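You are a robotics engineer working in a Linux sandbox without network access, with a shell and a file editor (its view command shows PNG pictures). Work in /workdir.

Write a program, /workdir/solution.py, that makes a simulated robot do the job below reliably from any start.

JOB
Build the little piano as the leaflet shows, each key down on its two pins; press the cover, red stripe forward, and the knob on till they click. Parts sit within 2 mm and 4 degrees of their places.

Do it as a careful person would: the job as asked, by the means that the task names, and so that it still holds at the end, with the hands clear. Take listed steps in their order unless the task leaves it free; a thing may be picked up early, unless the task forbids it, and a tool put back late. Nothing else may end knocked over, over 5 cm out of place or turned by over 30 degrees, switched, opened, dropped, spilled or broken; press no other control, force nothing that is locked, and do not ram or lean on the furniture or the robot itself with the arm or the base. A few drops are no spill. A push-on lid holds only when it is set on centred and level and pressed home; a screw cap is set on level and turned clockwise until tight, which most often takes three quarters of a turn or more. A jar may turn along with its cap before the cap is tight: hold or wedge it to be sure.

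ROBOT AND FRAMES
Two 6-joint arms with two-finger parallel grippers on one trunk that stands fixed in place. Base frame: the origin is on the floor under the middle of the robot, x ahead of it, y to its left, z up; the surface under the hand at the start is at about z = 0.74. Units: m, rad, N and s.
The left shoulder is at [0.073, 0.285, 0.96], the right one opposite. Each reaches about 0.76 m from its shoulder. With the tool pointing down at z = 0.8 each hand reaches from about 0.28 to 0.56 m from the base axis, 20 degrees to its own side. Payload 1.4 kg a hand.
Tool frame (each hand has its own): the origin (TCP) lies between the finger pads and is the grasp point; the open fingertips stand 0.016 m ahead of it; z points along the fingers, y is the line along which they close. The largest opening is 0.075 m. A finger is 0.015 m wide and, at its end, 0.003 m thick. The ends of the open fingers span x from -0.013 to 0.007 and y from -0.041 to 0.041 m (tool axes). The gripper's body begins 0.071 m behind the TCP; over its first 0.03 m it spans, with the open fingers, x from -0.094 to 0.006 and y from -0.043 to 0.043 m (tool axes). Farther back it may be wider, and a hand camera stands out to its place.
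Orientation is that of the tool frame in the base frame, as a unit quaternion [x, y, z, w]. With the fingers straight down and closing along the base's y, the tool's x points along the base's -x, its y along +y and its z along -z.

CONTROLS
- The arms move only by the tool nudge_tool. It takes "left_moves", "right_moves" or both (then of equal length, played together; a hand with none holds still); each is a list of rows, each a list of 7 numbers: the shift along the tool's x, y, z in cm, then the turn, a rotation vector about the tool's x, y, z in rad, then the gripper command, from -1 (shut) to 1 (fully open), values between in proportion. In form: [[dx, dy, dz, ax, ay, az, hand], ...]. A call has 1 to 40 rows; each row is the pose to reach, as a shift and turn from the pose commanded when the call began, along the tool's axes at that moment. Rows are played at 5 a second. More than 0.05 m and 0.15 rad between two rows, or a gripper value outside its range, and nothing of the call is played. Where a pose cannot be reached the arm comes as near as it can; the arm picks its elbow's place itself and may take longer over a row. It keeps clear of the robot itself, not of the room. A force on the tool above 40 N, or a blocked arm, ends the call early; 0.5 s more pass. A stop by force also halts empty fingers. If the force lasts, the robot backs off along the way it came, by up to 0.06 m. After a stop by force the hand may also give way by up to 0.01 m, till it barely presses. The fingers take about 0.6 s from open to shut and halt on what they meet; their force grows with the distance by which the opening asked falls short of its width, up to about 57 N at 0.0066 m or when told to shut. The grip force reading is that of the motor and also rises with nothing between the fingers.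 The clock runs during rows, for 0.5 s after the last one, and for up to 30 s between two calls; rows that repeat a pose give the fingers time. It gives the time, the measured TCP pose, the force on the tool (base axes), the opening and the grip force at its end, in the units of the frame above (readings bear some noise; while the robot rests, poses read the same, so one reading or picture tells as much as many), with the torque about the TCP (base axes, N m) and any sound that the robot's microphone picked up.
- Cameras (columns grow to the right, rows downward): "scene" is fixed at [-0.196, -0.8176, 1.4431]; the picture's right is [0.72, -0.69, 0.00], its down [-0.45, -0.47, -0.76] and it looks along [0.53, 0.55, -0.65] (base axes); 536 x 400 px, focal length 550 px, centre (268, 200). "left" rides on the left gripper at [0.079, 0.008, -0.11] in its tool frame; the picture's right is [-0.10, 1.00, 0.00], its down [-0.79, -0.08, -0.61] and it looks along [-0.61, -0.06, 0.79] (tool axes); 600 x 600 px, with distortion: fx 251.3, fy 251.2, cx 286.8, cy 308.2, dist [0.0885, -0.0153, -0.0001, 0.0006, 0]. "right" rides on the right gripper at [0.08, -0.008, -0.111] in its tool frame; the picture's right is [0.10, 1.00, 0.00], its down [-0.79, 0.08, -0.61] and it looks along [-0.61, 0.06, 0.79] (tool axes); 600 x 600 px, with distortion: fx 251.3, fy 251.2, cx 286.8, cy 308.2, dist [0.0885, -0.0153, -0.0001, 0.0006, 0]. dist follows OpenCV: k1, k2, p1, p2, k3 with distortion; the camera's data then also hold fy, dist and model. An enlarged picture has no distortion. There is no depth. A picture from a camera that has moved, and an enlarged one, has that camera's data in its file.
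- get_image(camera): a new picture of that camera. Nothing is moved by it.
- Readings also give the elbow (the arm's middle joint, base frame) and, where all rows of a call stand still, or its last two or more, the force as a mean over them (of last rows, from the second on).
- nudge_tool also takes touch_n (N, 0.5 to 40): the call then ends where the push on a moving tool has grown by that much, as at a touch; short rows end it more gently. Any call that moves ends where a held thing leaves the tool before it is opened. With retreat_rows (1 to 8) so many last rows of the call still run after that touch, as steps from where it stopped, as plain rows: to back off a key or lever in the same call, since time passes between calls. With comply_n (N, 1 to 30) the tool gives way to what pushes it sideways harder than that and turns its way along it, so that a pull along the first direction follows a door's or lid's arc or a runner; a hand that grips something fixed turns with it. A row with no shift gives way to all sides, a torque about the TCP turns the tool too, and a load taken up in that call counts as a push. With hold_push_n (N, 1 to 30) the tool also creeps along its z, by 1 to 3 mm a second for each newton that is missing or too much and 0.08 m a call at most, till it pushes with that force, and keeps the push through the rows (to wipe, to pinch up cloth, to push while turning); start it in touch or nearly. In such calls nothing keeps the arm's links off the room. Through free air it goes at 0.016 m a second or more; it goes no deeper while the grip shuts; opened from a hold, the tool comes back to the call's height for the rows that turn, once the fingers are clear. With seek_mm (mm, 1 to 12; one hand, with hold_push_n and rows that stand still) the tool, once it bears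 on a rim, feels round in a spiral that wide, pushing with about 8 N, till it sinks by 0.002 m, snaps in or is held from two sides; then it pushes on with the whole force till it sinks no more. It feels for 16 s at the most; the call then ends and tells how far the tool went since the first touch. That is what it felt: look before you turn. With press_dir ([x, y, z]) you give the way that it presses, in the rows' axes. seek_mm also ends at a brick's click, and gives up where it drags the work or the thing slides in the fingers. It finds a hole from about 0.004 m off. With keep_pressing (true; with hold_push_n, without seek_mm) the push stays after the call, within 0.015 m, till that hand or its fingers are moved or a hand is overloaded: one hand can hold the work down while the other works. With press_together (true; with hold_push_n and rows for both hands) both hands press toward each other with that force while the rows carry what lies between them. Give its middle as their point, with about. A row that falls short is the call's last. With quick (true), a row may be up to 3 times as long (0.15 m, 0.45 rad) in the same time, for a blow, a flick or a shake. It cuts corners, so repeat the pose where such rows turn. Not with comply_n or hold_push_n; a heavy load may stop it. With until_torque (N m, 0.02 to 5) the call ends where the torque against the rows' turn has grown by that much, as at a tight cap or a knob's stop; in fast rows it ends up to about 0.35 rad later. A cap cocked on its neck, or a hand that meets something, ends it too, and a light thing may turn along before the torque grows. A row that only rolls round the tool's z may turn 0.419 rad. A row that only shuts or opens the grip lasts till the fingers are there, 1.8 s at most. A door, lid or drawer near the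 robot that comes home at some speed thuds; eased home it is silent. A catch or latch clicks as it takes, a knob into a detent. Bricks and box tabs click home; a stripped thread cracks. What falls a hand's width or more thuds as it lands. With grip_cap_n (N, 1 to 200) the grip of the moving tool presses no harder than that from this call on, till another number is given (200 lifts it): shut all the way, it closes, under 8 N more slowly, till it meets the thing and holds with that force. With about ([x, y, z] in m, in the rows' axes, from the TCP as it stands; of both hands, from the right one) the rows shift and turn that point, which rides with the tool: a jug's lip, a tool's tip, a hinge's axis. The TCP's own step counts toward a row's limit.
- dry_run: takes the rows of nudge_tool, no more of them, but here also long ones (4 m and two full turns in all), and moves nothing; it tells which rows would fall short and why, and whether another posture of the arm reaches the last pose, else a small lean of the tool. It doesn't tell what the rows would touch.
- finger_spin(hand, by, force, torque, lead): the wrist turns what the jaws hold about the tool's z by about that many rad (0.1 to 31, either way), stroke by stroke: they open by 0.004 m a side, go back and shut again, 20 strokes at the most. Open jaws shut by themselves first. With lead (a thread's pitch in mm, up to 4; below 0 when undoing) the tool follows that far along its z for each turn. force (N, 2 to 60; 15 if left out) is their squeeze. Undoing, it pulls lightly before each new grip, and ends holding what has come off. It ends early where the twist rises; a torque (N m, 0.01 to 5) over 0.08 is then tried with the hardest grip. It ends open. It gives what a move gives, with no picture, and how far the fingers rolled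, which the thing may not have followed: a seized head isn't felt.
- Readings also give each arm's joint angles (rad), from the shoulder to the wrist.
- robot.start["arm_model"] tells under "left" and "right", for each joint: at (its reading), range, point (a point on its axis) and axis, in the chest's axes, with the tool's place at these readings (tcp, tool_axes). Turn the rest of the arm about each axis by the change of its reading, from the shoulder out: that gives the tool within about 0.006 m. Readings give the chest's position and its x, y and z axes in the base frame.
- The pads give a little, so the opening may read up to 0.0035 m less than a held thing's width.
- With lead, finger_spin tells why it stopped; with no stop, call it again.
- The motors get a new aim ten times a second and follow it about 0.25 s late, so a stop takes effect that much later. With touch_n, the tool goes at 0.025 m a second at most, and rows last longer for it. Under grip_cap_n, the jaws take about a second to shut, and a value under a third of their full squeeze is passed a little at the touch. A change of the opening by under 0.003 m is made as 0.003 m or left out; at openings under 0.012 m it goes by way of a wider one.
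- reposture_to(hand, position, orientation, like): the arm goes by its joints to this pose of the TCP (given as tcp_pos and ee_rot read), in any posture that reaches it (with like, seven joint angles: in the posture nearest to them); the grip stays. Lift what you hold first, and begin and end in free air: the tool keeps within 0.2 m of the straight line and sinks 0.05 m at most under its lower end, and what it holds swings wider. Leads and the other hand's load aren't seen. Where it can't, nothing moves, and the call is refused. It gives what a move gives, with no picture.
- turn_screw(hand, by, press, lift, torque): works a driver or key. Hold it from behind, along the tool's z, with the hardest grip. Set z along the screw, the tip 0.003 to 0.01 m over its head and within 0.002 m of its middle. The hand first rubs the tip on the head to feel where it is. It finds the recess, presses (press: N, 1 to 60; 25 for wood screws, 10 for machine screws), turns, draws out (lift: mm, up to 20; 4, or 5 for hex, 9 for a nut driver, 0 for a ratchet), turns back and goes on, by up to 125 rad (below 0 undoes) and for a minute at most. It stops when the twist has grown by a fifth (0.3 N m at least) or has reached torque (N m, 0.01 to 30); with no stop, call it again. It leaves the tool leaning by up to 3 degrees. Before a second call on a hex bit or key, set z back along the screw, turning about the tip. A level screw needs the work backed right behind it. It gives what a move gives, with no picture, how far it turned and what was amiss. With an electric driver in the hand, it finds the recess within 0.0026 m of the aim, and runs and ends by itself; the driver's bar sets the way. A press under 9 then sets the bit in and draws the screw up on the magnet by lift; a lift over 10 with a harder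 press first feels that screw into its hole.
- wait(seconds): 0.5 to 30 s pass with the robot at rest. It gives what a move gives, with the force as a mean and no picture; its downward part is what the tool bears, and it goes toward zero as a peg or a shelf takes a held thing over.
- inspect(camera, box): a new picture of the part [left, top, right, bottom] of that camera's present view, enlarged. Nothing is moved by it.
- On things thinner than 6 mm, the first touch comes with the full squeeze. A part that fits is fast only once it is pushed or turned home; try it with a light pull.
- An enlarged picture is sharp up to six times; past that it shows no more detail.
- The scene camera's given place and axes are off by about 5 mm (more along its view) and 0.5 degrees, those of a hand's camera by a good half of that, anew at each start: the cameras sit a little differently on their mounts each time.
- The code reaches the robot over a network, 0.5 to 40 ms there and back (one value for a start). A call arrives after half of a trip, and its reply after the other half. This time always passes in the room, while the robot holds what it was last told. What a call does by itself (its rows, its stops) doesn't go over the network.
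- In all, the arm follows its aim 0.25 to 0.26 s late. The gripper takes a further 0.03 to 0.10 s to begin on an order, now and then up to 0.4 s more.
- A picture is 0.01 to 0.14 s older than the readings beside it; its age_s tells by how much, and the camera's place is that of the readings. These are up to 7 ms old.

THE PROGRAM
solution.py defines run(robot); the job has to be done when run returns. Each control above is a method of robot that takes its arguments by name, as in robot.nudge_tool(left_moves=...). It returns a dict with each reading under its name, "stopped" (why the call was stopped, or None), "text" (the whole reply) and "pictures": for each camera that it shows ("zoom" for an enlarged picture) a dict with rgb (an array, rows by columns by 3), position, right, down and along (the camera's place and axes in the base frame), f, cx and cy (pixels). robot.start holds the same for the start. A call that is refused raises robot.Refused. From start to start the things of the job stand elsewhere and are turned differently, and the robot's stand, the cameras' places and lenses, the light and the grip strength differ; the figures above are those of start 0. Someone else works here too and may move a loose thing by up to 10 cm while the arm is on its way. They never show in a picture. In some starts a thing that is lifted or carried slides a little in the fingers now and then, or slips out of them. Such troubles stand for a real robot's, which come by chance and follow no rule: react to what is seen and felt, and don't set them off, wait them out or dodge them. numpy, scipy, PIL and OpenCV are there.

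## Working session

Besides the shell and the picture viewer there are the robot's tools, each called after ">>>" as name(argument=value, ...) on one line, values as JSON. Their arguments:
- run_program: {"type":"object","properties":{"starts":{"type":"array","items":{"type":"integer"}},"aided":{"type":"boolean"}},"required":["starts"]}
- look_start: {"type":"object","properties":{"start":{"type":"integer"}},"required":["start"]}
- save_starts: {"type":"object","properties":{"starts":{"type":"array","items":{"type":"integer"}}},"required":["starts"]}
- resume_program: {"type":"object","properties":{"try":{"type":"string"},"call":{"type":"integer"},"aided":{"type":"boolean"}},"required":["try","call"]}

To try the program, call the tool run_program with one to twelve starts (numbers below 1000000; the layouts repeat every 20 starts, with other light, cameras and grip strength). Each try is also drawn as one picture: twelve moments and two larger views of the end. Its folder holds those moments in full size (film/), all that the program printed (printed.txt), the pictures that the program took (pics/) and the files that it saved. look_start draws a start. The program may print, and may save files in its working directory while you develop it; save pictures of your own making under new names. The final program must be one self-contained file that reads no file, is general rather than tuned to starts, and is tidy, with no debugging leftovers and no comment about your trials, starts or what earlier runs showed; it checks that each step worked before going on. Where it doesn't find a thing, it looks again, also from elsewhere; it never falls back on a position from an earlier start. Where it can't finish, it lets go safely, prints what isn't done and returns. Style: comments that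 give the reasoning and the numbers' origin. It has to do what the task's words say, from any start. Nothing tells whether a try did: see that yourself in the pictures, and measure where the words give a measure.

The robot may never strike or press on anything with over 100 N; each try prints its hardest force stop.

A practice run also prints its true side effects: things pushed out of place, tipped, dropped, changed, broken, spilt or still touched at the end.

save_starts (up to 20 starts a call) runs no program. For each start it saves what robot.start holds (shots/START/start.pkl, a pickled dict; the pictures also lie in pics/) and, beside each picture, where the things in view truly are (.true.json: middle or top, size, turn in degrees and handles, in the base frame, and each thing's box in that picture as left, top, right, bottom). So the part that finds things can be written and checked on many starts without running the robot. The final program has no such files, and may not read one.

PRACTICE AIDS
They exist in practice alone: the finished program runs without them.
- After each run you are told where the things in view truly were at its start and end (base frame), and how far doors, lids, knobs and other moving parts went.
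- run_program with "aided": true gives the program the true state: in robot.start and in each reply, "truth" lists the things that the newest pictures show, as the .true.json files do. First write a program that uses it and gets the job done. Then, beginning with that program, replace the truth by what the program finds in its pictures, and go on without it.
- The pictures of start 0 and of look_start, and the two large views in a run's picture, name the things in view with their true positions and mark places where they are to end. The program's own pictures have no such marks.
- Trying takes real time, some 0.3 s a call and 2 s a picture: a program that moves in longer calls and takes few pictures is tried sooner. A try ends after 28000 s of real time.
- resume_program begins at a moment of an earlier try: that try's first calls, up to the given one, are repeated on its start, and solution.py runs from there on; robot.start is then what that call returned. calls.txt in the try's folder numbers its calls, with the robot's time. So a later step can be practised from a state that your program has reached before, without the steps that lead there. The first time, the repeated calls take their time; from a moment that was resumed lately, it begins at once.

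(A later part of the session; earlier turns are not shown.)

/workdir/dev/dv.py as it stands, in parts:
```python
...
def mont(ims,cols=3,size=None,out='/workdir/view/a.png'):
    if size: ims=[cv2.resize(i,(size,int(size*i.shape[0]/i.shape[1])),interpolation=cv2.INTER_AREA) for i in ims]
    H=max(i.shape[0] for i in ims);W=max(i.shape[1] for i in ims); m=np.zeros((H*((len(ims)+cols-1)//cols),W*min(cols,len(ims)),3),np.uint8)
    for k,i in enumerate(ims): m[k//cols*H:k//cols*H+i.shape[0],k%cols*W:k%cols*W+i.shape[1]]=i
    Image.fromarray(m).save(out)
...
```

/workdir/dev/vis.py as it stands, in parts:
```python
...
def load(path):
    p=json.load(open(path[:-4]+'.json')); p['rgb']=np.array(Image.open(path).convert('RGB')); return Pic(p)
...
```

```bash
cd /workdir; cat src/c_fit.py
```

```text
# ----------------------------------------------------------------------------------------
# Finding the pose of a known shape from its edges
# ----------------------------------------------------------------------------------------

# The things' usual colours in the hand cameras. Only the steps between them are looked for,
# so the light may differ. FLOOR is whatever a thing lies on, and is read from the picture.
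COLOURS = np.array([
    (0, 0, 0), (52, 78, 125), (140, 42, 46), (52, 115, 62), (215, 213, 205), (36, 34, 33),
    (205, 105, 45), (200, 62, 62), (40, 40, 40), (120, 120, 120),
    (200, 48, 48), (235, 130, 45), (232, 198, 45), (72, 160, 72), (55, 165, 190), (52, 78, 175),
    (130, 62, 165)], float)
FLOOR, BLUE, FELT, BOARD, WHITE, BLACK, ORANGE, STRIPE, GRIPPER, STEEL, NOTE = range(11)
SIDE_SHADE = 0.6            # upright faces get about this share of the light
# Brightness and two colour differences; brightness counts half, since shadows change it too.
OPPONENT = np.array([[0.29, 0.29, 0.29], [0.71, -0.71, 0], [0.41, 0.41, -0.82]]).T


def tone(rgb):
    return np.log(rgb + 12) @ OPPONENT


def box(x0, x1, y0, y1, z0, z1):
    return np.array([(x, y, z) for x in (x0, x1) for y in (y0, y1) for z in (z0, z1)], float)


def drum(x, y, radius, z0, z1, sides=12):
    """An upright prism whose sides touch the circle."""
    angles, r = np.arange(sides) * 2 * math.pi / sides, radius / math.cos(math.pi / sides)
    return np.array([(x + r * math.cos(a), y + r * math.sin(a), z) for a in angles for z in (z0, z1)])


class Shape:
    """A thing made of convex solids, with points spread along their edges."""

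    def __init__(self, step):
        self.step, self.solids, self.edges = step, [], np.zeros((0, 10))

    def add(self, corners, colour, rounded=0., edges="all"):
        """Adds the hull of corners, grown by rounded. edges: "all", "top" or "none"."""
        hull = ConvexHull(corners)
        normals = [hull.equations[:, :3]]
        top = corners[:, 2].max() - 1e-6
        rows = [self.edges]
        for i, neighbours in enumerate(hull.neighbors):
            for k, j in enumerate(neighbours):
                n1, n2 = hull.equations[i, :3], hull.equations[j, :3]
                if j < i or n1 @ n2 > 0.9999:
                    continue
                a, b = corners[np.delete(hull.simplices[i], k)]
                if rounded:
                    normals.append([unit(n1 + n2)])
                if edges == "all" or edges == "top" and min(a[2], b[2]) > top:
                    length = np.linalg.norm(b - a)      # short edges tell much, so they get more points
                    count = max(1, round(length / self.step), min(10, round(2 * length / self.step)))
                    rows.append([[*(a + (b - a) * t), *unit(b - a), *unit(n1 + n2), rounded]
                                 for t in (np.arange(count) + 0.5) / count])
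        normals = np.unique(np.vstack(normals).round(6), axis=0)
        paints = 2 * colour + ((normals[:, 2] < 0.5) & (not rounded) & (edges == "all"))
        reach = (corners @ normals.T).max(0) + rounded
        self.solids.append((corners + rounded * np.sign(corners - corners.mean(0)), normals, reach, paints))
        self.edges = np.vstack(rows)
        return self

    @property
    def corners(self):
        return np.vstack([solid[0] for solid in self.solids])


def cast(scene, points):
    """Depth and paint of what the camera sees towards each point; scene: (shape, pose) pairs."""
    rays = points / points[:, 2:]
    u, v = rays[:, 0].copy(), rays[:, 1].copy()
    depth, paint = np.full(len(rays), 1e9), np.full(len(rays), 2 * FLOOR)
    for shape, T in scene:
        eye = inv(T)[:3, 3]
        for corners, normals, reach, paints in shape.solids:
            c = apply(T, corners)
            if c[:, 2].max() < 1:
                continue
            i = np.arange(len(rays))
            if c[:, 2].min() > 1:
                c = c[:, :2] / c[:, 2:]
                low, high = c.min(0), c.max(0)
                i = i[(u > low[0]) & (u < high[0]) & (v > low[1]) & (v < high[1])]
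                if not len(i):
                    continue
            slope = rays[i] @ (T[:3, :3] @ normals.T) + 1e-12
            t = (reach - normals @ eye) / slope
            entries = np.where(slope < 0, t, -1e9)
            entry = entries.max(1)
            hit = (entry < np.where(slope > 0, t, 1e9).min(1)) & (entry > 0) & (entry < depth[i])
            depth[i[hit]], paint[i[hit]] = entry[hit], paints[entries[hit].argmax(1)]
    return depth, paint


class EdgeMatch:
    """Where the edges that a body should show lie in one picture.

    body is a list of (shape, pose in the body) and T its pose in the camera; others are the
    things around it. Each edge is looked for up to reach pixels to either side.
    """

    def __init__(self, picture, body, T, others, reach):
        placed = [(shape, T @ P) for shape, P in body]
        X, along, out, radius = (np.vstack(column) for column in zip(*[
            (apply(P, s.edges[:, :3]), s.edges[:, 3:6] @ P[:3, :3].T, s.edges[:, 6:9] @ P[:3, :3].T,
             s.edges[:, 9:]) for s, P in placed]))
        across = unit(np.cross(along, X))
        across *= np.where((across * out).sum(1) < 0, -1, 1)[:, None]
        X = X + radius * across             # the outline of a rounded edge
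        i = np.flatnonzero((X[:, 2] > 25) & picture.inside(picture.pixels(X), 8))

        # An edge counts if nothing hides it and each of its sides shows one paint for 3 pixels.
        pixel = X[i, 2:] / picture.focal[0]
        near, far = np.maximum(1.2 * pixel, 0.4) * across[i], np.maximum(3 * pixel, 0.8) * across[i]
        depth, paint = cast(placed + others, np.vstack([X[i] + d for d in (0, -near, near, -far, far)]))
        paint = paint.reshape(5, -1)
        clean = ((depth[:len(i)] > X[i, 2] - 1.5 - 2 * radius[i, 0]) & (paint[1] != paint[2])
                 & (paint[1] == paint[3]) & (paint[2] == paint[4]))
        i, inner, outer = i[clean], paint[1, clean], paint[2, clean]
        self.expected, self.index = 0, i[:0]
        self.rows, self.offsets, self.points = np.zeros((0, 6)), np.zeros(0), np.zeros((0, 3))
        if len(i) < 3:
            return
        X, along, across = X[i], along[i], across[i]
        at = picture.pixels(X)
        tangent = picture.pixels(X + along) - at
        normal = unit(tangent[:, ::-1] * [-1, 1])
        gain = ((picture.pixels(X + 0.2 * across) - at) * normal).sum(1) / 0.2      # pixels per mm
        normal, gain = normal * np.sign(gain)[:, None], np.abs(gain)
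        tangent = unit(tangent) * np.clip(0.4 * np.linalg.norm(tangent, axis=1), 0.5, 2)[:, None]
        steps = np.arange(-int(reach) - 5., int(reach) + 6)
        line = at[:, None] + normal[:, None] * steps[:, None]
        profile = sum(picture.colours(line + k * tangent[:, None]) for k in (-2, -1, 0, 1, 2)) / 5

        tones = tone(np.stack([COLOURS, SIDE_SHADE * COLOURS], 1).reshape(-1, 3))
        wanted = tones[inner] - tones[outer]
        on_floor = outer == 2 * FLOOR
        if on_floor.any():
            floor = tone(profile[on_floor, -2:].mean(1))
            local, usual = tones[inner[on_floor]] - floor, tones[inner[on_floor]] - np.median(floor, axis=0)
            wanted[on_floor] = np.where(np.linalg.norm(local, axis=1, keepdims=True) > 0.3, local, usual)
        contrast = np.linalg.norm(wanted, axis=1)

        t = tone(profile)
        seen = (t[:, :-4] + t[:, 1:-3] - t[:, 3:-1] - t[:, 4:]) / 2
        strength = (seen * unit(wanted)[:, None]).sum(2)
        peak = (strength[:, 3:-3] >= strength[:, 2:-4]) & (strength[:, 3:-3] >= strength[:, 4:-2])
        likeness = np.maximum(strength / (np.linalg.norm(seen, axis=2) + 1e-6), 0)
        merit = (np.minimum(strength / (0.5 * contrast[:, None] + 1e-6), 1) * likeness ** 2)[:, 3:-3] * peak
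        best = (merit * (1 - 0.4 * (steps[5:-5] / (reach + 1)) ** 2)).argmax(1)
        n = np.arange(len(i))
        usable = contrast > 0.3
        found = usable & (merit[n, best] > 0.3)

        # To a fraction of a pixel: the middle of the slope between the two colours.
        window = profile[n[:, None], best[:, None] + np.arange(2, 9)]
        level = (window * (window[:, :2].sum(1) - window[:, -2:].sum(1))[:, None]).sum(2)
        slope = np.maximum(level[:, :-1] - level[:, 1:], 0) ** 2
        offsets = steps[5:-5][best] + slope @ np.arange(-2.5, 3) / (slope.sum(1) + 1e-9)

        points, across = apply(inv(T), X), across @ T[:3, :3]
        self.rows = (gain[:, None] * np.hstack([across, np.cross(points, across)]))[found]
        self.offsets, self.points, self.index = offsets[found], points[found], i[found]
        self.expected, self.at, self.normal, self.found = usable.sum(), at[usable], normal[usable], found[usable]


class Fit:
    """The pose in the camera at which a body's edges fit the pictures best.

    guess is where it is thought to be; spread tells how well (mm along and rad about the body's
    axes, at the point pivot). The search narrows by the steps of reaches; the enlarged
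    pictures, which follow the whole one, join in at the last two.
    """

    def __init__(self, pictures, body, guess, spread, others, reaches, pivot=(0, 0, 0), start=None):
        centre = shift(*pivot)
        body = [(shape, inv(centre) @ P) for shape, P in body]
        prior = np.diag(1 / np.array(spread, float) ** 2)
        guess = guess @ centre
        T = guess if start is None else start @ centre
        for stage, reach in enumerate(reaches):
            shown = pictures if stage >= len(reaches) - 2 else pictures[:1]
            self.matches = [EdgeMatch(p, body, T, others, reach * math.sqrt(p.focal[0] / pictures[0].focal[0]))
                            for p in shown]
            rows = np.vstack([m.rows for m in self.matches])
            offsets = np.concatenate([m.offsets for m in self.matches])
            pull, move = prior @ untwist(inv(T) @ guess), np.zeros(6)
            # Errors along an edge go together, so that a point is worth about one pixel.
            for scale in np.geomspace(reach, max(0.45, reach / 6), 6):
                weights = 1 / (1 + ((offsets - rows @ move) / scale) ** 2) ** 2 / max(1., reach / 3) ** 2
                information = rows.T @ (rows * weights[:, None]) + prior
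                move = np.linalg.solve(information, rows.T @ (weights * offsets) + pull)
            T = T @ twist(move)
        self.pose, self.covariance = T @ inv(centre), np.linalg.inv(information)
        self.hits = int((np.abs(offsets - rows @ move) < 1).sum())
        self.expected = sum(m.expected for m in self.matches)
        self.score = self.hits / (self.expected + 10)


class Pattern:
    """How a shape looks from above on a plain floor, to be searched for at every turn."""

    def __init__(self, shape, cell, turns, span=2 * math.pi, border=9.):
        low, high = shape.corners.min(0), shape.corners.max(0)
        self.middle, self.size, self.cell = (low + high) / 2, (high - low) / 2, cell
        self.yaws = np.arange(turns) * span / turns
        n = math.ceil((np.linalg.norm((high - low)[:2]) / 2 + border) / cell)
        grid = np.stack(np.meshgrid(*[np.arange(-n, n + 1.) * cell] * 2, [0]), -1).reshape(-1, 3)
        colours = COLOURS.copy()
        colours[FLOOR] = (135, 128, 98)
        self.kernels = []
        for yaw in self.yaws:
            T = turn(x=math.pi) @ shift(z=-5000) @ turn(z=yaw) @ shift(*-self.middle)
            paint = cast([(shape, T)], grid * [1, -1, 1] + [0, 0, 5000])[1].reshape(2 * n + 1, -1)
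            disc = cv2.getStructuringElement(cv2.MORPH_ELLIPSE, (2 * round(border / cell) + 1,) * 2)
            mask = cv2.dilate((paint > 1).astype(np.float32), disc)
            look = cv2.GaussianBlur(tone(colours[paint // 2]).astype(np.float32), (0, 0), 1.)
            look = (look - look[mask > 0].mean(0)) * mask[..., None]
            self.kernels.append((mask, look / np.linalg.norm(look)))

    def search(self, picture, camera, floor, blockers, count, least):
        """The best places (score, pose in the base frame) by normalised correlation."""
        z = floor + self.middle[2]
        sight = camera[:3, :3] @ [0, -0.45, 1]
        centre = camera[:3, 3] + sight * (z - camera[2, 3]) / min(sight[2], -0.3)
        ticks = np.arange(-380., 380., self.cell)
        world = np.stack(np.meshgrid(centre[0] + ticks, centre[1] + ticks, [z]), -1)[:, :, 0]
        points = apply(inv(camera), world)
        pixels = picture.pixels(points)
        seen = (points[..., 2] > 40) & picture.inside(pixels, 1)
        seen[seen] = cast(blockers, points[seen])[1] == 2 * FLOOR
        if seen.sum() < 100:
            return []
        rows, columns = (slice(i.min(), i.max() + 1) for i in np.nonzero(seen))
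        world, seen = world[rows, columns], seen[rows, columns]
        look = tone(picture.colours(pixels[rows, columns])).astype(np.float32)
        look[~seen] = np.median(look[seen], axis=0)
        look = cv2.GaussianBlur(look - look[seen].mean(0), (0, 0), 0.8)
        stack = np.dstack([look, (look ** 2).sum(2)])
        scores = []
        for mask, kernel in self.kernels:
            sums = cv2.filter2D(stack, -1, mask, borderType=cv2.BORDER_CONSTANT)
            energy = sums[..., 3] - (sums[..., :3] ** 2).sum(2) / mask.sum()
            product = sum(cv2.filter2D(look[..., c], -1, kernel[..., c], borderType=cv2.BORDER_CONSTANT)
                          for c in range(3))
            scores.append(product / np.sqrt(np.maximum(energy, 0) + 0.01 * mask.sum()))
        best, which = np.max(scores, axis=0) * seen, np.argmax(scores, axis=0)
        places = []
        while len(places) < count and best.max() > least:
            at = np.unravel_index(best.argmax(), best.shape)
            T = flat(*world[at], self.yaws[which[at]]) @ shift(*-self.middle)
            places.append((best[at], T))
            local = apply(inv(T), world) - self.middle
            best[(np.abs(local[..., :2]) < np.maximum(0.8 * self.size[:2], 11)).all(2)] = 0
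        return places
```

```bash
cd /workdir; cat src/d_things.py src/e_arm.py; cat dev/dv.py
```

```text
# ----------------------------------------------------------------------------------------
# The things. Their measures were taken from close-ups with the hand cameras.
# ----------------------------------------------------------------------------------------

TABLE = 740.
TRAY = TABLE + 4


def bed_shape(x0=-139.8, x1=-95., x2=95., x3=107.8, y0=-90.8, y1=92., wall=80., top=35., floor=14.,
              felt=15.3, f0=-76., f1=-18., r0=52., r1=75., g0=-8., g1=40., gx=94., gz=14.5, fx=94.,
              dot=-83., dr=4., r=2.):
    bed = Shape(4.)
    for b in ((x0, x1, y0, y1, 0, top), (x2, x3, y0, y1, 0, top), (x0 + 9, x3 - 5, wall, y1, 0, top),
              (x0 + 9, x3 - 5, y0, y1 - 5, 0, floor)):
        bed.add(box(*(np.array(b) + [r, -r] * 3)), BLUE, r)
    bed.add(box(-fx, fx, f0, f1, floor - 1, felt), FELT, edges="top")
    bed.add(box(-fx, fx, r0, r1, floor - 1, felt), FELT, edges="top")
    bed.add(box(-gx, gx, g0, g1, floor - 1, gz), BOARD, edges="top")
    for k in range(8):
        bed.add(drum((k - 3.5) * 23.5, dot, dr, floor - 1, floor + 0.1, 8), NOTE + k % 7, edges="top")
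    return bed


def finger_shape(side):
    """A finger with its pad at y = 0; side is 1 or -1. Levels: z, far x, pad's y, back's y."""
    levels = [np.array([(x, side * y, z) for x in (far, 6) for y in (pad, back)])
              for z, far, pad, back in ((16, -4.4, 0, 2.8), (8.7, -11.7, 0, 4.2), (-10.8, -28.3, 0.6, 7.6),
                                        (-40, -49.6, 2, 19.8), (-60, -62, 2, 28))]
    finger = Shape(1.)
    for i in range(4):
        finger.add(np.vstack(levels[i:i + 2]), GRIPPER, edges="all" if i < 3 else "none")
    return finger


FINGERS = finger_shape(1), finger_shape(-1)
PALM = (Shape(1.).add(box(-94, 13, -66, 66, -85, -53), GRIPPER, edges="none")
        .add(box(-94, 13, -45, 45, -200, -85), GRIPPER, edges="none"))


def gripper(opening):
    return [(FINGERS[0], shift(y=opening / 2)), (FINGERS[1], shift(y=-opening / 2)), (PALM, np.eye(4))]


PITCH = 23.5                # of the white keys. C to E share their rear width by fifths, F to B by sevenths.
HEAD_X = (np.arange(8) - 3.5) * PITCH
FIFTH, SEVENTH = 3 * PITCH / 5, 4 * PITCH / 7
TAIL_X = np.r_[-4 * PITCH + FIFTH * np.array([0.5, 2.5, 4.5]),
               -PITCH + SEVENTH * np.array([0.5, 2.5, 4.5, 6.5]), HEAD_X[7]]
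TAIL_WIDTH = np.array([FIFTH] * 3 + [SEVENTH] * 4 + [PITCH])
SHARP_X = np.r_[-4 * PITCH + FIFTH * np.array([1.5, 3.5]), -PITCH + SEVENTH * np.array([1.5, 3.5, 5.5])]


def white_shape(k, front=-89., notch=-44., rear=76., h=16., gap=1., tgap=1., label=-76., lr=7.5, hole=64., hr=2.1, tx=0.):
    head, tail, x = (PITCH - gap) / 2, (TAIL_WIDTH[k] - (tgap if k < 7 else gap)) / 2, HEAD_X[k] - TAIL_X[k]
    key = Shape(2.5).add(box(x - head, x + head, front, notch, 0, h), WHITE)
    key.add(box(tx - tail, tx + tail, notch - 1, rear, 0, h), WHITE)
    key.add(drum(x, label, lr, h - 1, h + 0.05, 16), NOTE + k % 7, edges="top")
    return key.add(drum(0, hole, hr, h - 1, h + 0.05, 8), BLACK, edges="top")


def sharp_shape(front=-40., rear=76., w=6., h=16., H=27.5, cw=6., tw=4.75, c0=-40., c1=54., t0=-38., t1=53.):
    key = Shape(2.).add(box(-w, w, front, rear, 0, h), BLACK)
    return key.add(np.vstack([box(-cw, cw, c0, c1, h, h)[::2], box(-tw, tw, t0, t1, H, H)[::2]]), BLACK)


def cover_shape(x=108.5, y=20., h=20., sx=106., s0=-19., s1=-11.):
    return Shape(3.).add(box(-x, x, -y, y, 0, h), BLUE).add(box(-sx, sx, s0, s1, h - 1, h + 0.05), STRIPE, edges="top")


def knob_shape(r=11.8, h=18.):
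    return Shape(1.5).add(drum(0, 0, r, 0, h, 20), ORANGE)


# ----------------------------------------------------------------------------------------
# The arms
# ----------------------------------------------------------------------------------------

# Link lengths and joint ranges as robot.start["arm_model"] gives them. Both arms are counted
# alike here: joint 1 is the bearing of the arm's plane, joint 6 is 0 with the camera inward.
SHOULDER_OUT, UPPER_ARM, FOREARM, ELBOW_OUT, WRIST = 20., 264., 245., 60.1, 74.
HAND = (43.8, 0., 166.3)
LOW = np.array([-2.5, -1.53, 0.04, -1.53, -1.53, -2.05])
HIGH = np.array([2.5, 2.05, 3.05, 1.53, 1.53, 2.05])
FORE = math.hypot(FOREARM, ELBOW_OUT)
# The hand cameras' design places in the tool frame.
MOUNT = {"left": twist([80.05, 7.8, -111.5, -28.45 * DEG, -31.38 * DEG, 91.75 * DEG]),
         "right": twist([80.05, -7.8, -111.5, -30.58 * DEG, -27.75 * DEG, 81.07 * DEG])}
FULL_OPENING = 75.
# How far each joint's command can move before the joint follows (rad), from its lag in slow moves.
DEAD_BAND = np.array([8, 24, 12, 12, 11, 11]) * 1e-3
ROCK_SIGNS = np.array([1, -1, 1, -1, 1, 1])     # with these signs the joints' swings cancel best


class Arm:
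    def __init__(self, robot, side):
        self.robot, self.side = robot, side
        start, model = robot.start, robot.start["arm_model"][side]
        chest = 1000 * np.array(start["chest position"])
        self.base = chest + 1000 * np.array([*model["point"][0][:2], model["point"][1][2]])
        self.offsets = np.zeros(6)          # true joint angles less the motors' readings
        self.mount = MOUNT[side].copy()
        self.grip = 1.
        self.note(start)
        self.command = self.read.copy()

    # -- kinematics

    def forward(self, q):
        return (shift(*self.base) @ turn(z=q[0]) @ shift(SHOULDER_OUT) @ turn(y=q[1])
                @ shift(z=UPPER_ARM) @ turn(y=q[2]) @ shift(-ELBOW_OUT, 0, FOREARM) @ turn(y=q[3])
                @ shift(z=WRIST) @ turn(x=-q[4]) @ turn(z=q[5]) @ shift(*HAND))

    def solve(self, T):
        """Joint angles (elbow up) for a tool pose, and the shoulder's distance from joint 4."""
        x, z = T[:3, 0], T[:3, 2]
        wrist = T[:3, 3] - HAND[0] * x - HAND[2] * z - self.base
        q1 = math.atan2(wrist[1], wrist[0])
        c, s = math.cos(q1), math.sin(q1)
        lean = math.atan2(c * z[0] + s * z[1], z[2]) % (2 * math.pi)
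        out = math.hypot(wrist[0], wrist[1]) - WRIST * math.sin(lean) - SHOULDER_OUT
        up = wrist[2] - WRIST * math.cos(lean)
        span = math.hypot(out, up)
        L = min(max(span, 20.), UPPER_ARM + FORE - 1e-3)
        q2 = math.atan2(out, up) - math.acos((UPPER_ARM ** 2 + L * L - FORE ** 2) / (2 * UPPER_ARM * L))
        q3 = (math.acos((L * L - UPPER_ARM ** 2 - FORE ** 2) / (2 * UPPER_ARM * FORE))
              + math.atan2(ELBOW_OUT, FOREARM))
        q5 = math.asin(min(1., max(-1., c * z[1] - s * z[0])))
        u = (c * math.cos(lean), s * math.cos(lean), -math.sin(lean))
        y = T[:3, 1]
        q6 = math.atan2(-(y[0] * u[0] + y[1] * u[1] + y[2] * u[2]), x[0] * u[0] + x[1] * u[1] + x[2] * u[2])
        return np.array([q1, q2, q3, lean - q2 - q3, q5, q6]), span

    def joints(self, T):
        """The motor angles that truly bring the tool to T."""
        return self.solve(T)[0] - self.offsets

    def margin(self, T):
        """How much room the arm has to spare at T: 1 is plenty, below 0 is out of reach."""
        q, span = self.solve(T)
        q = q - self.offsets
        return min((510 - span) / 45, (min((q - LOW).min(), (HIGH - q).min()) - 0.06) / 0.2)

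    def viewpoint(self, point, distance, roll=0., slant=0., least_lean=0.):
        """A pose within reach that has point in the middle of the picture's free half.

        The tool leans outward as little as it can; roll turns the picture and slant looks from
        one side. None if there is no such pose.
        """
        bearing = math.atan2(point[1] - self.base[1], point[0] - self.base[0])
        sight = self.mount[:3, 3] + distance * unit([-0.1, 0, 1])
        for lean in np.arange(least_lean, 1., 0.07):
            T = (flat(*point, bearing) @ turn(y=math.pi - lean) @ turn(x=slant) @ turn(z=roll)
                 @ shift(*-sight))
            if self.margin(T) > 0.3:
                return T
        return None

    # -- readings

    def note(self, reply):
        side = self.side
        self.read = pose(Rotation.from_quat(reply[side + "_ee_rot"]).as_matrix(),
                         1000 * np.array(reply[side + "_tcp_pos"]))
        self.q = self.solve(self.read)[0]
        self.width = 1000 * reply[side + "_grip_width"]
        self.reply = reply
        return reply

    @property
    def tool(self):
        return self.forward(self.q + self.offsets)

    @property
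    def camera(self):
        return self.tool @ self.mount

    @property
    def aim(self):
        """Where the tool is told to be."""
        return self.forward(self.solve(self.command)[0] + self.offsets)

    def picture(self):
        return Picture(self.robot.get_image(camera=self.side)["pictures"][self.side])

    def enlarged(self, box):
        reply = self.robot.inspect(camera=self.side, box=[int(v) for v in box])
        return Picture(reply["pictures"]["zoom"])

    # -- moves

    def play(self, path, **options):
        """Runs through a list of motor angles, 40 rows a call."""
        for i in range(0, len(path), 40):
            poses = [self.forward(np.clip(q, LOW, HIGH)) for q in path[i:i + 40]]
            rows = [[*map(float, untwist(inv(self.command) @ T) * [.1, .1, .1, 1, 1, 1]), self.grip]
                    for T in poses]
            reply = self.note(self.robot.nudge_tool(**{self.side + "_moves": rows}, **options))
            self.command = poses[-1]
            if reply["stopped"]:
                self.command = self.read.copy()
                break
        return reply

    def move(self, T, step=40., rest=1, **options):
        """Goes to T by the joints, but never below the straight line; step is a row's length."""
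        q0, q1 = self.solve(self.command)[0], self.joints(T)
        A, B = self.forward(q0), self.forward(q1)
        rows = max(1, math.ceil(np.linalg.norm(B[:3, 3] - A[:3, 3]) / step))
        while True:
            poses = [A]
            for t in np.arange(1, rows + 1) / rows:
                P = self.forward(q0 + t * (q1 - q0))
                P[2, 3] = max(P[2, 3], A[2, 3] + t * (B[2, 3] - A[2, 3]))
                poses.append(P)
            steps = np.array([untwist(inv(P) @ Q) for P, Q in zip(poses, poses[1:])])
            excess = max(np.linalg.norm(steps[:, :3], axis=1).max() / 45,
                         np.linalg.norm(steps[:, 3:], axis=1).max() / 0.135)
            if excess <= 1:
                return self.play([self.solve(P)[0] for P in poses[1:]] + [q1] * rest, **options)
            rows = math.ceil(rows * excess)

    def settle(self, q=None, ramp=0, joints=(1, 1, 1, 1, 1, 1)):
        """Brings the joints to q despite their friction.

        Each command rocks about its aim by a little more than the joint's dead band, then by
        less and less, which leaves the joint in the band's middle. With ramp, the aim first
        travels to q over that many swings, so that the tool follows it closely all the way.
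        """
        q0 = self.solve(self.command)[0]
        q = q0 if q is None else q
        swing = ROCK_SIGNS * np.array(joints)
        path = []
        for i in range(ramp):
            path += [q0 + (q - q0) * (i + 1) / ramp + (-1) ** i * swing * (DEAD_BAND + 0.003)] * 2
        for i, t in enumerate(np.linspace(0, 1, 8), ramp):
            path += [q + (-1) ** i * swing * ((1.15 - 0.5 * t) * DEAD_BAND + 0.004 * (1 - t))] * 2
        return self.play(path + [q])

    def jaws(self, opening, **options):
        self.grip = float(np.clip(2 * opening / FULL_OPENING - 1, -1, 1))
        return self.play([self.solve(self.command)[0]] * 3, **options)


def downward(x, y, z, heading=0., pitch=0.):
    """A tool pose with the fingers down and the camera behind them, seen along heading.

    Pitch leans the fingers away from the camera's side.
    """
    return flat(x, y, z, heading) @ turn(y=math.pi) @ turn(y=-pitch)


from piano import *
import pickle,glob,json,time,sys
from PIL import Image
np.set_printoptions(precision=2,suppress=True,linewidth=200)
def show(T): v=untwist(T); return np.r_[v[:3],np.degrees(v[3:])]
def rect(p,T,xr,yr,res=0.2,grid=10,gamma=1):
    X,Y=np.meshgrid(np.arange(xr[0],xr[1],res),np.arange(yr[1],yr[0],-res))
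    uv=p.pixels(apply(T,np.stack([X,Y,X*0],-1))).astype(np.float32)
    im=np.clip(cv2.remap(p.rgb,uv[...,0],uv[...,1],cv2.INTER_CUBIC),0,255); im=(255*(im/255.)**gamma).astype(np.uint8)
    if grid:
        for x in np.arange(np.ceil(xr[0]/grid),xr[1]/grid)*grid:
            u=int(round((x-xr[0])/res)); im[::4,u:u+1]=(255,255,255); cv2.putText(im,'%g'%x,(u-10,10),0,0.36,(255,255,0),1)
        for y in np.arange(np.ceil(yr[0]/grid),yr[1]/grid)*grid:
            v=int(round((yr[1]-y)/res)); im[v:v+1,::4]=(255,255,255); cv2.putText(im,'%g'%y,(0,v+3),0,0.36,(255,255,0),1)
    return im
def mont(ims,cols=3,size=None,out='/workdir/view/a.png'):
    if size: ims=[cv2.resize(i,(size,int(size*i.shape[0]/i.shape[1])),interpolation=cv2.INTER_AREA) for i in ims]
    H=max(i.shape[0] for i in ims);W=max(i.shape[1] for i in ims); m=np.zeros((H*((len(ims)+cols-1)//cols),W*min(cols,len(ims)),3),np.uint8)
    for k,i in enumerate(ims): m[k//cols*H:k//cols*H+i.shape[0],k%cols*W:k%cols*W+i.shape[1]]=i
    Image.fromarray(m).save(out)
def logs(pat='/workdir/runs/01[56]_*'):
    for d in sorted(glob.glob(pat)):
        start,log,tr=pickle.load(open(d+'/log.pkl','rb')); yield d.split('/')[-1],type('R',(),dict(start=start)),log,tr
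def loadpic(path):
    p=json.load(open(path[:-4]+'.json')); p['rgb']=np.array(Image.open(path).convert('RGB')); P=Picture(p)
    U,_,V=np.linalg.svd(np.array([p['right'],p['down'],p['along']]).T); P.T=pose(U@V,np.array(p['position'])*1000); return P
def draw(p,m,scale=1,gamma=1):
    im=cv2.resize((255*(p.rgb/255)**gamma).astype(np.uint8),None,fx=scale,fy=scale,interpolation=cv2.INTER_CUBIC)
    if not m.expected: return im
    off=np.full(len(m.at),9.); off[m.found]=m.offsets
    for u,o in zip((m.at+.5)*scale-.5,off):
        cv2.circle(im,(int(u[0]*16),int(u[1]*16)),18,(0,255,0) if abs(o)<1 else (255,255,0) if o<9 else (255,0,255),-1,cv2.LINE_AA,4)
    return im
def truth_pose(t,origin=(0,0,0)):
    return flat(t['centre'][0]*1000,t['centre'][1]*1000,t['foot_top_z'][0]*1000,np.radians(t['yaw']))@shift(*origin)
from scipy.spatial import cKDTree
def edges_of(body):
    return np.vstack([np.hstack([apply(P,s.edges[:,:3]),s.edges[:,9:],np.abs(s.edges[:,3:6]@P[:3,:3].T)]) for s,P in body])
def ba(build,P,free,obs,reaches,sig=3.,verbose=True):
    """obs: dict(items=[(pic,arg)],pose,guess,spread,pivot,others(arg,T)). build(P,arg)->body"""
    P0=dict(P); P=dict(P)
    for reach in reaches:
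        cache={}
        def get(arg):
            if arg not in cache:
                b=build(P,arg); E=edges_of(b); D=[]
                for k in free:
                    E2=edges_of(build({**P,k:P[k]+1e-3},arg)); d,j=cKDTree(E2).query(E); D.append(np.where(d[:,None]<0.02,(E2[j]-E)[:,:4]/1e-3,0))
                cache[arg]=b,np.stack(D,-1) if D else np.zeros((len(E),4,0))
            return cache[arg]
        data=[]
        for o in obs:
            c=shift(*o.get('pivot',(0,0,0))); A=[];B=[];r=[]; o['ms']=[]
            for p,arg in o['items']:
                b,D=get(arg); m=EdgeMatch(p,[(s,inv(c)@T) for s,T in b],o['pose']@c,o['others'](arg,o['pose']) if 'others' in o else [],reach); o['ms'].append(m)
                A.append(m.rows); r.append(m.offsets); B.append(np.einsum('ni,nik->nk',m.rows[:,:3],D[m.index,:3])+np.linalg.norm(m.rows[:,:3],axis=1)[:,None]*D[m.index,3])
            pr=np.diag(1/np.array(o['spread'],float)**2)
            data.append([np.vstack(A),np.vstack(B),np.concatenate(r),pr,pr@untwist(inv(o['pose']@c)@o['guess']@c),np.zeros(6),c])
        dq=np.zeros(len(free))
        for scale in np.geomspace(reach,max(0.5,reach/5),5):
            H=np.eye(len(free))/sig**2; g=np.array([P0[k]-P[k] for k in free])/sig**2; back=[]
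            for A,B,r,pr,pull,mv,c in data:
                w=1/(1+((r-A@mv-B@dq)/scale)**2)**2/max(1,reach/3)**2/2; I=np.linalg.inv(A.T@(A*w[:,None])+pr); K=B.T@(A*w[:,None]); u=I@(A.T@(w*r)+pull)
                H+=B.T@(B*w[:,None])-K@I@K.T; g+=B.T@(w*r)-K@u; back.append((u,I@K.T))
            dq=np.linalg.solve(H,g) if len(free) else dq
            for d,(u,V) in zip(data,back): d[5]=u-V@dq
        res=[]
        for o,(A,B,r,pr,pull,mv,c) in zip(obs,data):
            o['pose']=o['pose']@c@twist(mv)@inv(c); e=r-A@mv-B@dq; res.append(e); o['score']=(np.abs(e)<1).sum()/(sum(m.expected for m in o['ms'])+1)
        for k,x in zip(free,dq): P[k]+=x
        if verbose: print(reach,'n',sum(map(len,res)),'med',np.median(np.abs(np.concatenate(res))).round(3),'score',np.mean([o['score'] for o in obs]).round(2))
    if len(free): print(', '.join('%s=%.2f(%.2f)'%(k,P[k],s) for k,s in zip(free,np.sqrt(np.diag(np.linalg.inv(H))))))
    return P
```

```bash
cd /workdir; cat solution.py; cat dev/t6.py dev/t7.py dev/t4.py; ls runs/006_start9/pics | grep png | tr '\n' ' '; ls runs/006_start9; cat runs/006_start9/printed.txt | head -60
```

```text
import sys; sys.path.insert(0,'/workdir/dev')
import pickle
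from piano import *
def run(robot):
    arms={s:Arm(robot,s) for s in ('left','right')}; log=[]; lag={s:[] for s in arms}
    tr={}
    def upd(r):
        for t in r.get('truth',[]): tr[(t['name'],round(t['centre'][0],2),round(t['centre'][1],2))]=t
    upd(robot.start)
    def snap(a,tag,boxes=()):
        r=robot.get_image(camera=a.side); upd(r)
        ps=[r['pictures'][a.side]]+[robot.inspect(camera=a.side,box=b)['pictures']['zoom'] for b in boxes]
        log.append(dict(tag=tag,side=a.side,q=a.q.copy(),width=a.width,ps=ps,truth=r.get('truth')))
    def go(a,T):
        q0=a.q.copy(); r=a.move(T,rest=2); q1=a.solve(a.command)[0]
        if r['stopped']: print('stopped',r['stopped'])
        lag[a.side].append(np.where(np.abs(q1-q0)>0.08,(q1-a.q)*np.sign(q1-q0),np.nan))
    park={'left':downward(260,430,980),'right':downward(260,-430,980)}
    for s in arms: go(arms[s],park[s])
    for s,sg in (('left',1),('right',-1)):
        a=arms[s]
        bed=[t for t in tr.values() if t['name']=='key bed'][0]; c=1000*np.array(bed['centre'])
        for dx,dy,d in ((-60,300,310),(110,300,310)):
            go(a,a.viewpoint((c[0]+dx,c[1]+sg*dy,740),d)); snap(a,'survey')
        for d,roll,slant,ll in ((330,0,0,0),(260,0.8,0.25,0),(260,-0.8,-0.25,0),(300,0,0,0.5),(220,-sg*1.2,0,0),(220,sg*1.2,0,0)):
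            T=a.viewpoint((c[0],c[1],755),d,roll,slant,ll)
            if T is None: print('none',d,roll); continue
            go(a,T); snap(a,'bed')
        for w in (75,40,12,0):
            if w==75: go(a,downward(c[0]-150,c[1]+sg*60,900,0,0))
            a.jaws(w); snap(a,'fingers',[[190,230,390,430]])
        a.jaws(75)
        go(a,park[s])
        print(s,(np.nanmedian(lag[s],0)*1e3).round(1))
    pickle.dump((dict(robot.start),log,list(tr.values())),open('log.pkl','wb'))
from dv import *
t=time.time(); BED=bed_shape(); pat=Pattern(BED,4.,48); print(time.time()-t)
out={}; ims=[]
for name,R,log,tr in logs():
  B=truth_pose([t for t in tr if t['name']=='key bed'][0],(16,-0.6,0)); arms={s:Arm(R,s) for s in ('left','right')}; row=[]
  for l in log:
    if l['tag']!='bed': continue
    a=arms[l['side']]; a.q=l['q']; p=Picture(l['ps'][0]); G=[(s,inv(a.mount)@P) for s,P in gripper(l['width'])]
    t=time.time(); c=pat.search(p,a.camera,TABLE,G,2,0.2); t1=time.time()
    f=Fit([p],[(BED,np.eye(4))],inv(a.camera)@c[0][1],[20,20,15,.08,.08,.1],G,[16,12,8,5,3,2])
    row.append('%.2f/%.2f:%.2f'%(c[0][0],c[1][0] if len(c)>1 else 0,f.score)); out.setdefault(name,[]).append((l['side'],l['q'],f.pose,f.score,f.covariance))
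    if f.score<0.6 or len(ims)<2: ims.append(draw(p,f.matches[0])[:400])
  print(name,' '.join(row),'%.2f %.2f'%(t1-t,time.time()-t1))
mont(ims[:9],3); pickle.dump(out,open('bedviews.pkl','wb'))
from dv import *
V=pickle.load(open('bedviews.pkl','rb')); FP=pickle.load(open('fing.pkl','rb'))[1]
def sag(q):
    a2=q[1]; a3=q[1]+q[2]-0.24; a4=q[1]+q[2]+q[3]
    t4=0.1*np.sin(a4); t3=0.25*np.sin(a3)+t4; t2=0.3*np.sin(a2)+t3
    return np.array([t2,t3,t4])
cal={}
for mode in ('plain','sag'):
  RES=[];SG=[]
  for n,(name,R,log,tr) in enumerate(logs()):
    del log
    B=truth_pose([t for t in tr if t['name']=='key bed'][0],(16,-0.6,0)); arms={s:Arm(R,s) for s in ('left','right')}; sides=list(arms)
    views=[v for v in V[name] if v[3]>0.7]
    def res(x,raw=False):
        Bp=flat(B[0,3]+x[0],B[1,3]+x[1],TABLE+x[3],yaw_of(B)+x[2]); r=[x[3:4]/1.]
        M={}
        for k,s in enumerate(sides):
            y=x[4+15*k:19+15*k]; F=inv(FP[2*n+k]); M[s]=F@shift(0,0,150)@twist(y[6:12])@shift(0,0,-150)
            r+=[y[:6]/0.04,y[6:9]/0.5,y[9:12]/0.006,y[12:]/(0.05 if mode=='sag' else 1e-5)]
        E=[]
        for s,q,CO,sc,cov in views:
            y=x[4+15*sides.index(s):]; qq=q+y[:6]; qq[1:4]+=y[12:15]*sag(q)
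            e=untwist(inv(inv(arms[s].forward(qq)@M[s])@Bp)@CO); e=np.r_[Bp[:3,:3]@e[:3],Bp[:3,:3]@e[3:]]; E.append(e); r.append(e/[1.2,1.2,1.,.004,.004,.004])
        return np.array(E) if raw else np.concatenate(r)
    t=time.time(); o=least_squares(res,np.zeros(34),loss='soft_l1',x_scale='jac'); E=res(o.x,True)*[1,1,1,57.3,57.3,57.3]; RES.append(E); SG+=[o.x[16:19],o.x[31:]]
    print(name,o.x[:4]*[1,1,57,1],(o.x[4:10]*1e3).round(),(o.x[19:25]*1e3).round(),np.sqrt((E**2).mean(0)),round(time.time()-t,1))
    cal[name,mode]=o.x
  print(mode,np.sqrt((np.vstack(RES)**2).mean(0)),np.mean(SG,0)*1e3,np.std(SG,0)*1e3)
pickle.dump(cal,open('cal.pkl','wb'))
from dv import *
Z=[16,4,-10,-40]
def build(P,w):
    out=[]
    for s in (1,-1):
        lv=[np.array([(x,s*y,P['z%d'%i]) for x in (P['f%d'%i],P['n%d'%i]) for y in (P['i%d'%i]*(x==P['f%d'%i])*0+P['i%d'%i],P['t%d'%i])]) for i in range(4)]
        f=Shape(0.7)
        for a,b in zip(lv,lv[1:]): f.add(np.vstack([a,b]),GRIPPER)
        out.append((f,shift(0,s*w/2)))
    return out
P=dict(z0=16,z1=7.1,z2=-11.3,z3=-40,f0=-4.6,f1=-13.3,f2=-26,f3=-45,n0=6,n1=6,n2=6,n3=6,t0=2.8,t1=4.6,t2=7.7,t3=19.7,i0=0,i1=0.01,i2=0.03,i3=0.1)
RAIL=Shape(50).add(box(-90,12,-70,70,-75,-54),GRIPPER,edges='none')
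obs=[]
for name,R,log,tr in logs():
  for side in ('left','right'):
    its=[(Picture(l['ps'][1]),round(l['width'],1)) for l in log if l['tag']=='fingers' and l['side']==side][:3]
    C=inv(MOUNT[side]); best=None
    for dx in (-5,0,5):
      for dy in (-2,2):
        f=Fit([its[2][0]],build(P,its[2][1]),C,[3,3,3,.005,.005,.005],[(RAIL,C)],[14,8,5],pivot=(80,0,-111),start=C@shift(dx,dy))
        sc=(np.abs(f.matches[0].offsets)<3).sum()
        if best is None or sc>best[0]: best=sc,f.pose
    obs.append(dict(items=its,pose=best[1],guess=C,spread=[3,3,3,.005,.005,.005],pivot=(80,0,-111),others=lambda a,T:[(RAIL,T)],side=side))
  del log
free=[k for k in P if k not in('z0','z3','n0','n1','n2','n3')]
P=ba(build,P,free,obs,[14,10,8,6,5,4,3,3],sig=5)
E=np.array([np.r_[show(inv(MOUNT[o['side']])@inv(o['pose']))[:0],show(shift(-80,0,111)@MOUNT[o['side']]@o['pose']@shift(80,0,-111)),o['score']] for o in obs]); print(E,E.mean(0),E.std(0))
mont([draw(p,m,gamma=.6)[:400] for o in obs[:2] for (p,a),m in zip(o['items'],o['ms'])],3)
pickle.dump((P,[o['pose'] for o in obs]),open('fing.pkl','wb'))
000_left.png 000_right.png 000_scene.png 005_right.png 006_zoom.png 007_zoom.png 008_zoom.png 009_zoom.png 013_right.png 014_zoom.png 015_zoom.png 016_zoom.png 017_zoom.png 021_right.png 022_zoom.png 023_zoom.png 024_zoom.png 025_zoom.png 029_right.png 030_zoom.png 031_zoom.png 032_zoom.png 033_zoom.png 039_right.png 040_zoom.png 041_zoom.png 042_zoom.png 043_zoom.png 047_right.png 048_zoom.png 049_zoom.png 053_right.png 054_zoom.png 055_zoom.png 059_right.png 060_zoom.png 061_zoom.png 065_right.png 066_zoom.png 067_zoom.png 071_left.png 072_zoom.png 073_zoom.png 077_left.png 078_zoom.png 079_zoom.png 083_left.png 084_zoom.png calls.txt
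film
film.png
pics
printed.txt
solution.py
unreachable [0.21 1.39 0.06 1.69 1.57 0.21] 0.009061446766671644
```

View /workdir/start0/pics/000_scene.png

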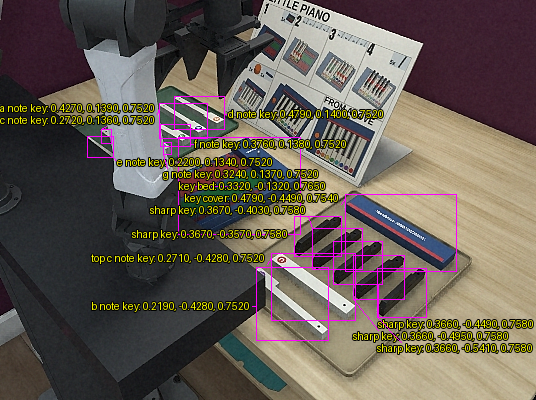

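```bash
cd /workdir/dev; cat > m1.py <<'E'
from dv import *
ns=sys.argv[3:]; d=sys.argv[1]
ims=[]
for n in ns:
    f=glob.glob('/workdir/runs/%s*/pics/%03d_*.png'%(d,int(n)))[0]
    im=np.array(Image.open(f).convert('RGB')); im=(255*(im/255.)**0.75).astype(np.uint8); cv2.putText(im,n,(5,30),0,1,(255,255,0),2); ims.append(im)
mont(ims,int(sys.argv[2]),size=1500//int(sys.argv[2]))
E
python3 m1.py 006 4 39 40 41 42 43 47 48 49 53 54 55 59
```

```text
(no output)
```

View /workdir/view/a.png

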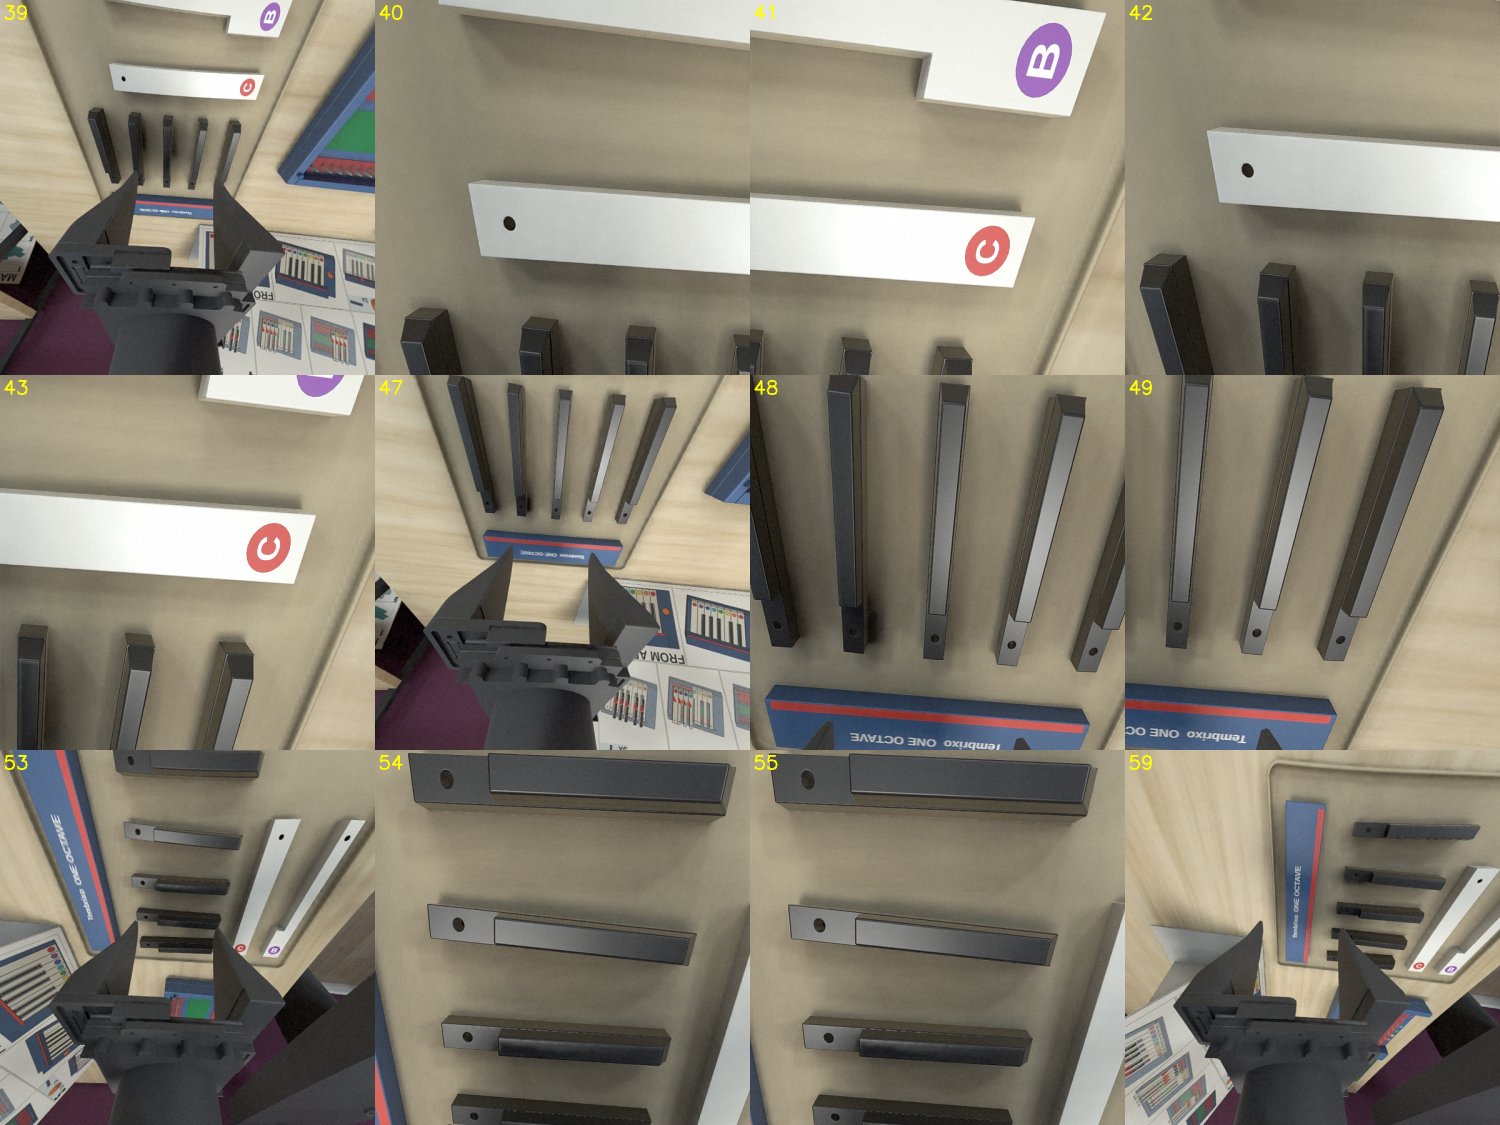

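```bash
cd /workdir/dev; python3 m1.py 006 4 60 61 66 67 71 72 73 77 78 79 83 84; python3 -c "
import json
for t in json.load(open('/workdir/shots/9/pics/000_scene.true.json')) if False else []: print(t)
"; ls /workdir/shots/9/ /workdir/shots/9/pics; cat /workdir/shots/9/pics/*scene.true.json | head -c 2500
```

```text
/workdir/shots/9/:
pics
start.pkl

/workdir/shots/9/pics:
000_left.json
000_left.png
000_left.true.json
000_right.json
000_right.png
000_right.true.json
000_scene.json
000_scene.png
000_scene.true.json
{"time_s": 0.0, "things": [{"name": "key bed", "centre": [0.341, -0.075, 0.765], "size": [0.248, 0.183, 0.05], "yaw": -91.0, "tilt": 0, "foot_top_z": [0.74, 0.79], "box": [193, 191, 284, 254]}, {"name": "c note key", "centre": [0.32, 0.188, 0.752], "size": [0.022, 0.165, 0.016], "yaw": -1.0, "tilt": 0, "foot_top_z": [0.744, 0.76], "box": [169, 181, 202, 205]}, {"name": "sharp key", "centre": [0.414, -0.294, 0.758], "size": [0.012, 0.116, 0.028], "yaw": -86.0, "tilt": 0, "foot_top_z": [0.744, 0.771], "box": [288, 232, 315, 254]}, {"name": "d note key", "centre": [0.528, 0.188, 0.752], "size": [0.022, 0.165, 0.016], "yaw": 1.0, "tilt": 0, "foot_top_z": [0.744, 0.76], "box": [237, 172, 247, 182]}, {"name": "sharp key", "centre": [0.416, -0.34, 0.758], "size": [0.012, 0.116, 0.028], "yaw": -89.0, "tilt": 0, "foot_top_z": [0.744, 0.771], "box": [299, 239, 327, 261]}, {"name": "e note key", "centre": [0.268, 0.188, 0.752], "size": [0.023, 0.165, 0.016], "yaw": 1.0, "tilt": 0, "foot_top_z": [0.744, 0.76], "box": [159, 185, 191, 210]}, {"name": "f note key", "centre": [0.424, 0.188, 0.752], "size": [0.022, 0.165, 0.016], "yaw": 2.0, "tilt": 0, "foot_top_z": [0.744, 0.76], "box": [191, 171, 211, 186]}, {"name": "sharp key", "centre": [0.417, -0.386, 0.758], "size":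 [0.012, 0.116, 0.028], "yaw": -88.0, "tilt": 0, "foot_top_z": [0.744, 0.771], "box": [310, 245, 338, 268]}, {"name": "g note key", "centre": [0.372, 0.188, 0.752], "size": [0.022, 0.165, 0.016], "yaw": 0.0, "tilt": 0, "foot_top_z": [0.744, 0.76], "box": [181, 175, 210, 198]}, {"name": "sharp key", "centre": [0.419, -0.432, 0.758], "size": [0.012, 0.116, 0.028], "yaw": -90.0, "tilt": 0, "foot_top_z": [0.744, 0.771], "box": [322, 252, 350, 275]}, {"name": "a note key", "centre": [0.476, 0.188, 0.752], "size": [0.022, 0.165, 0.016], "yaw": -1.0, "tilt": 0, "foot_top_z": [0.744, 0.76], "box": [205, 165, 212, 173]}, {"name": "sharp key", "centre": [0.42, -0.478, 0.758], "size": [0.012, 0.116, 0.028], "yaw": -87.0, "tilt": 0, "foot_top_z": [0.744, 0.771], "box": [335, 259, 362, 283]}, {"name": "b note key", "centre": [0.269, -0.371, 0.752], "size": [0.023, 0.165, 0.016], "yaw": -179.0, "tilt": 0, "foot_top_z": [0.744, 0.76], "box": [264, 260, 308, 295]}, {"name": "top c note key", "centre": [0.321, -0.369, 0.752], "size": [0.023, 0.165, 0.016], "yaw": -177.0, "tilt": 0, "foot_top_z": [0.744, 0.76], "box": [276, 252, 323, 285]}, {"name": "key cover", "centre": [0.53, -0.382, 0.754], "size": [0.217, 0.04, 0.02],
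```

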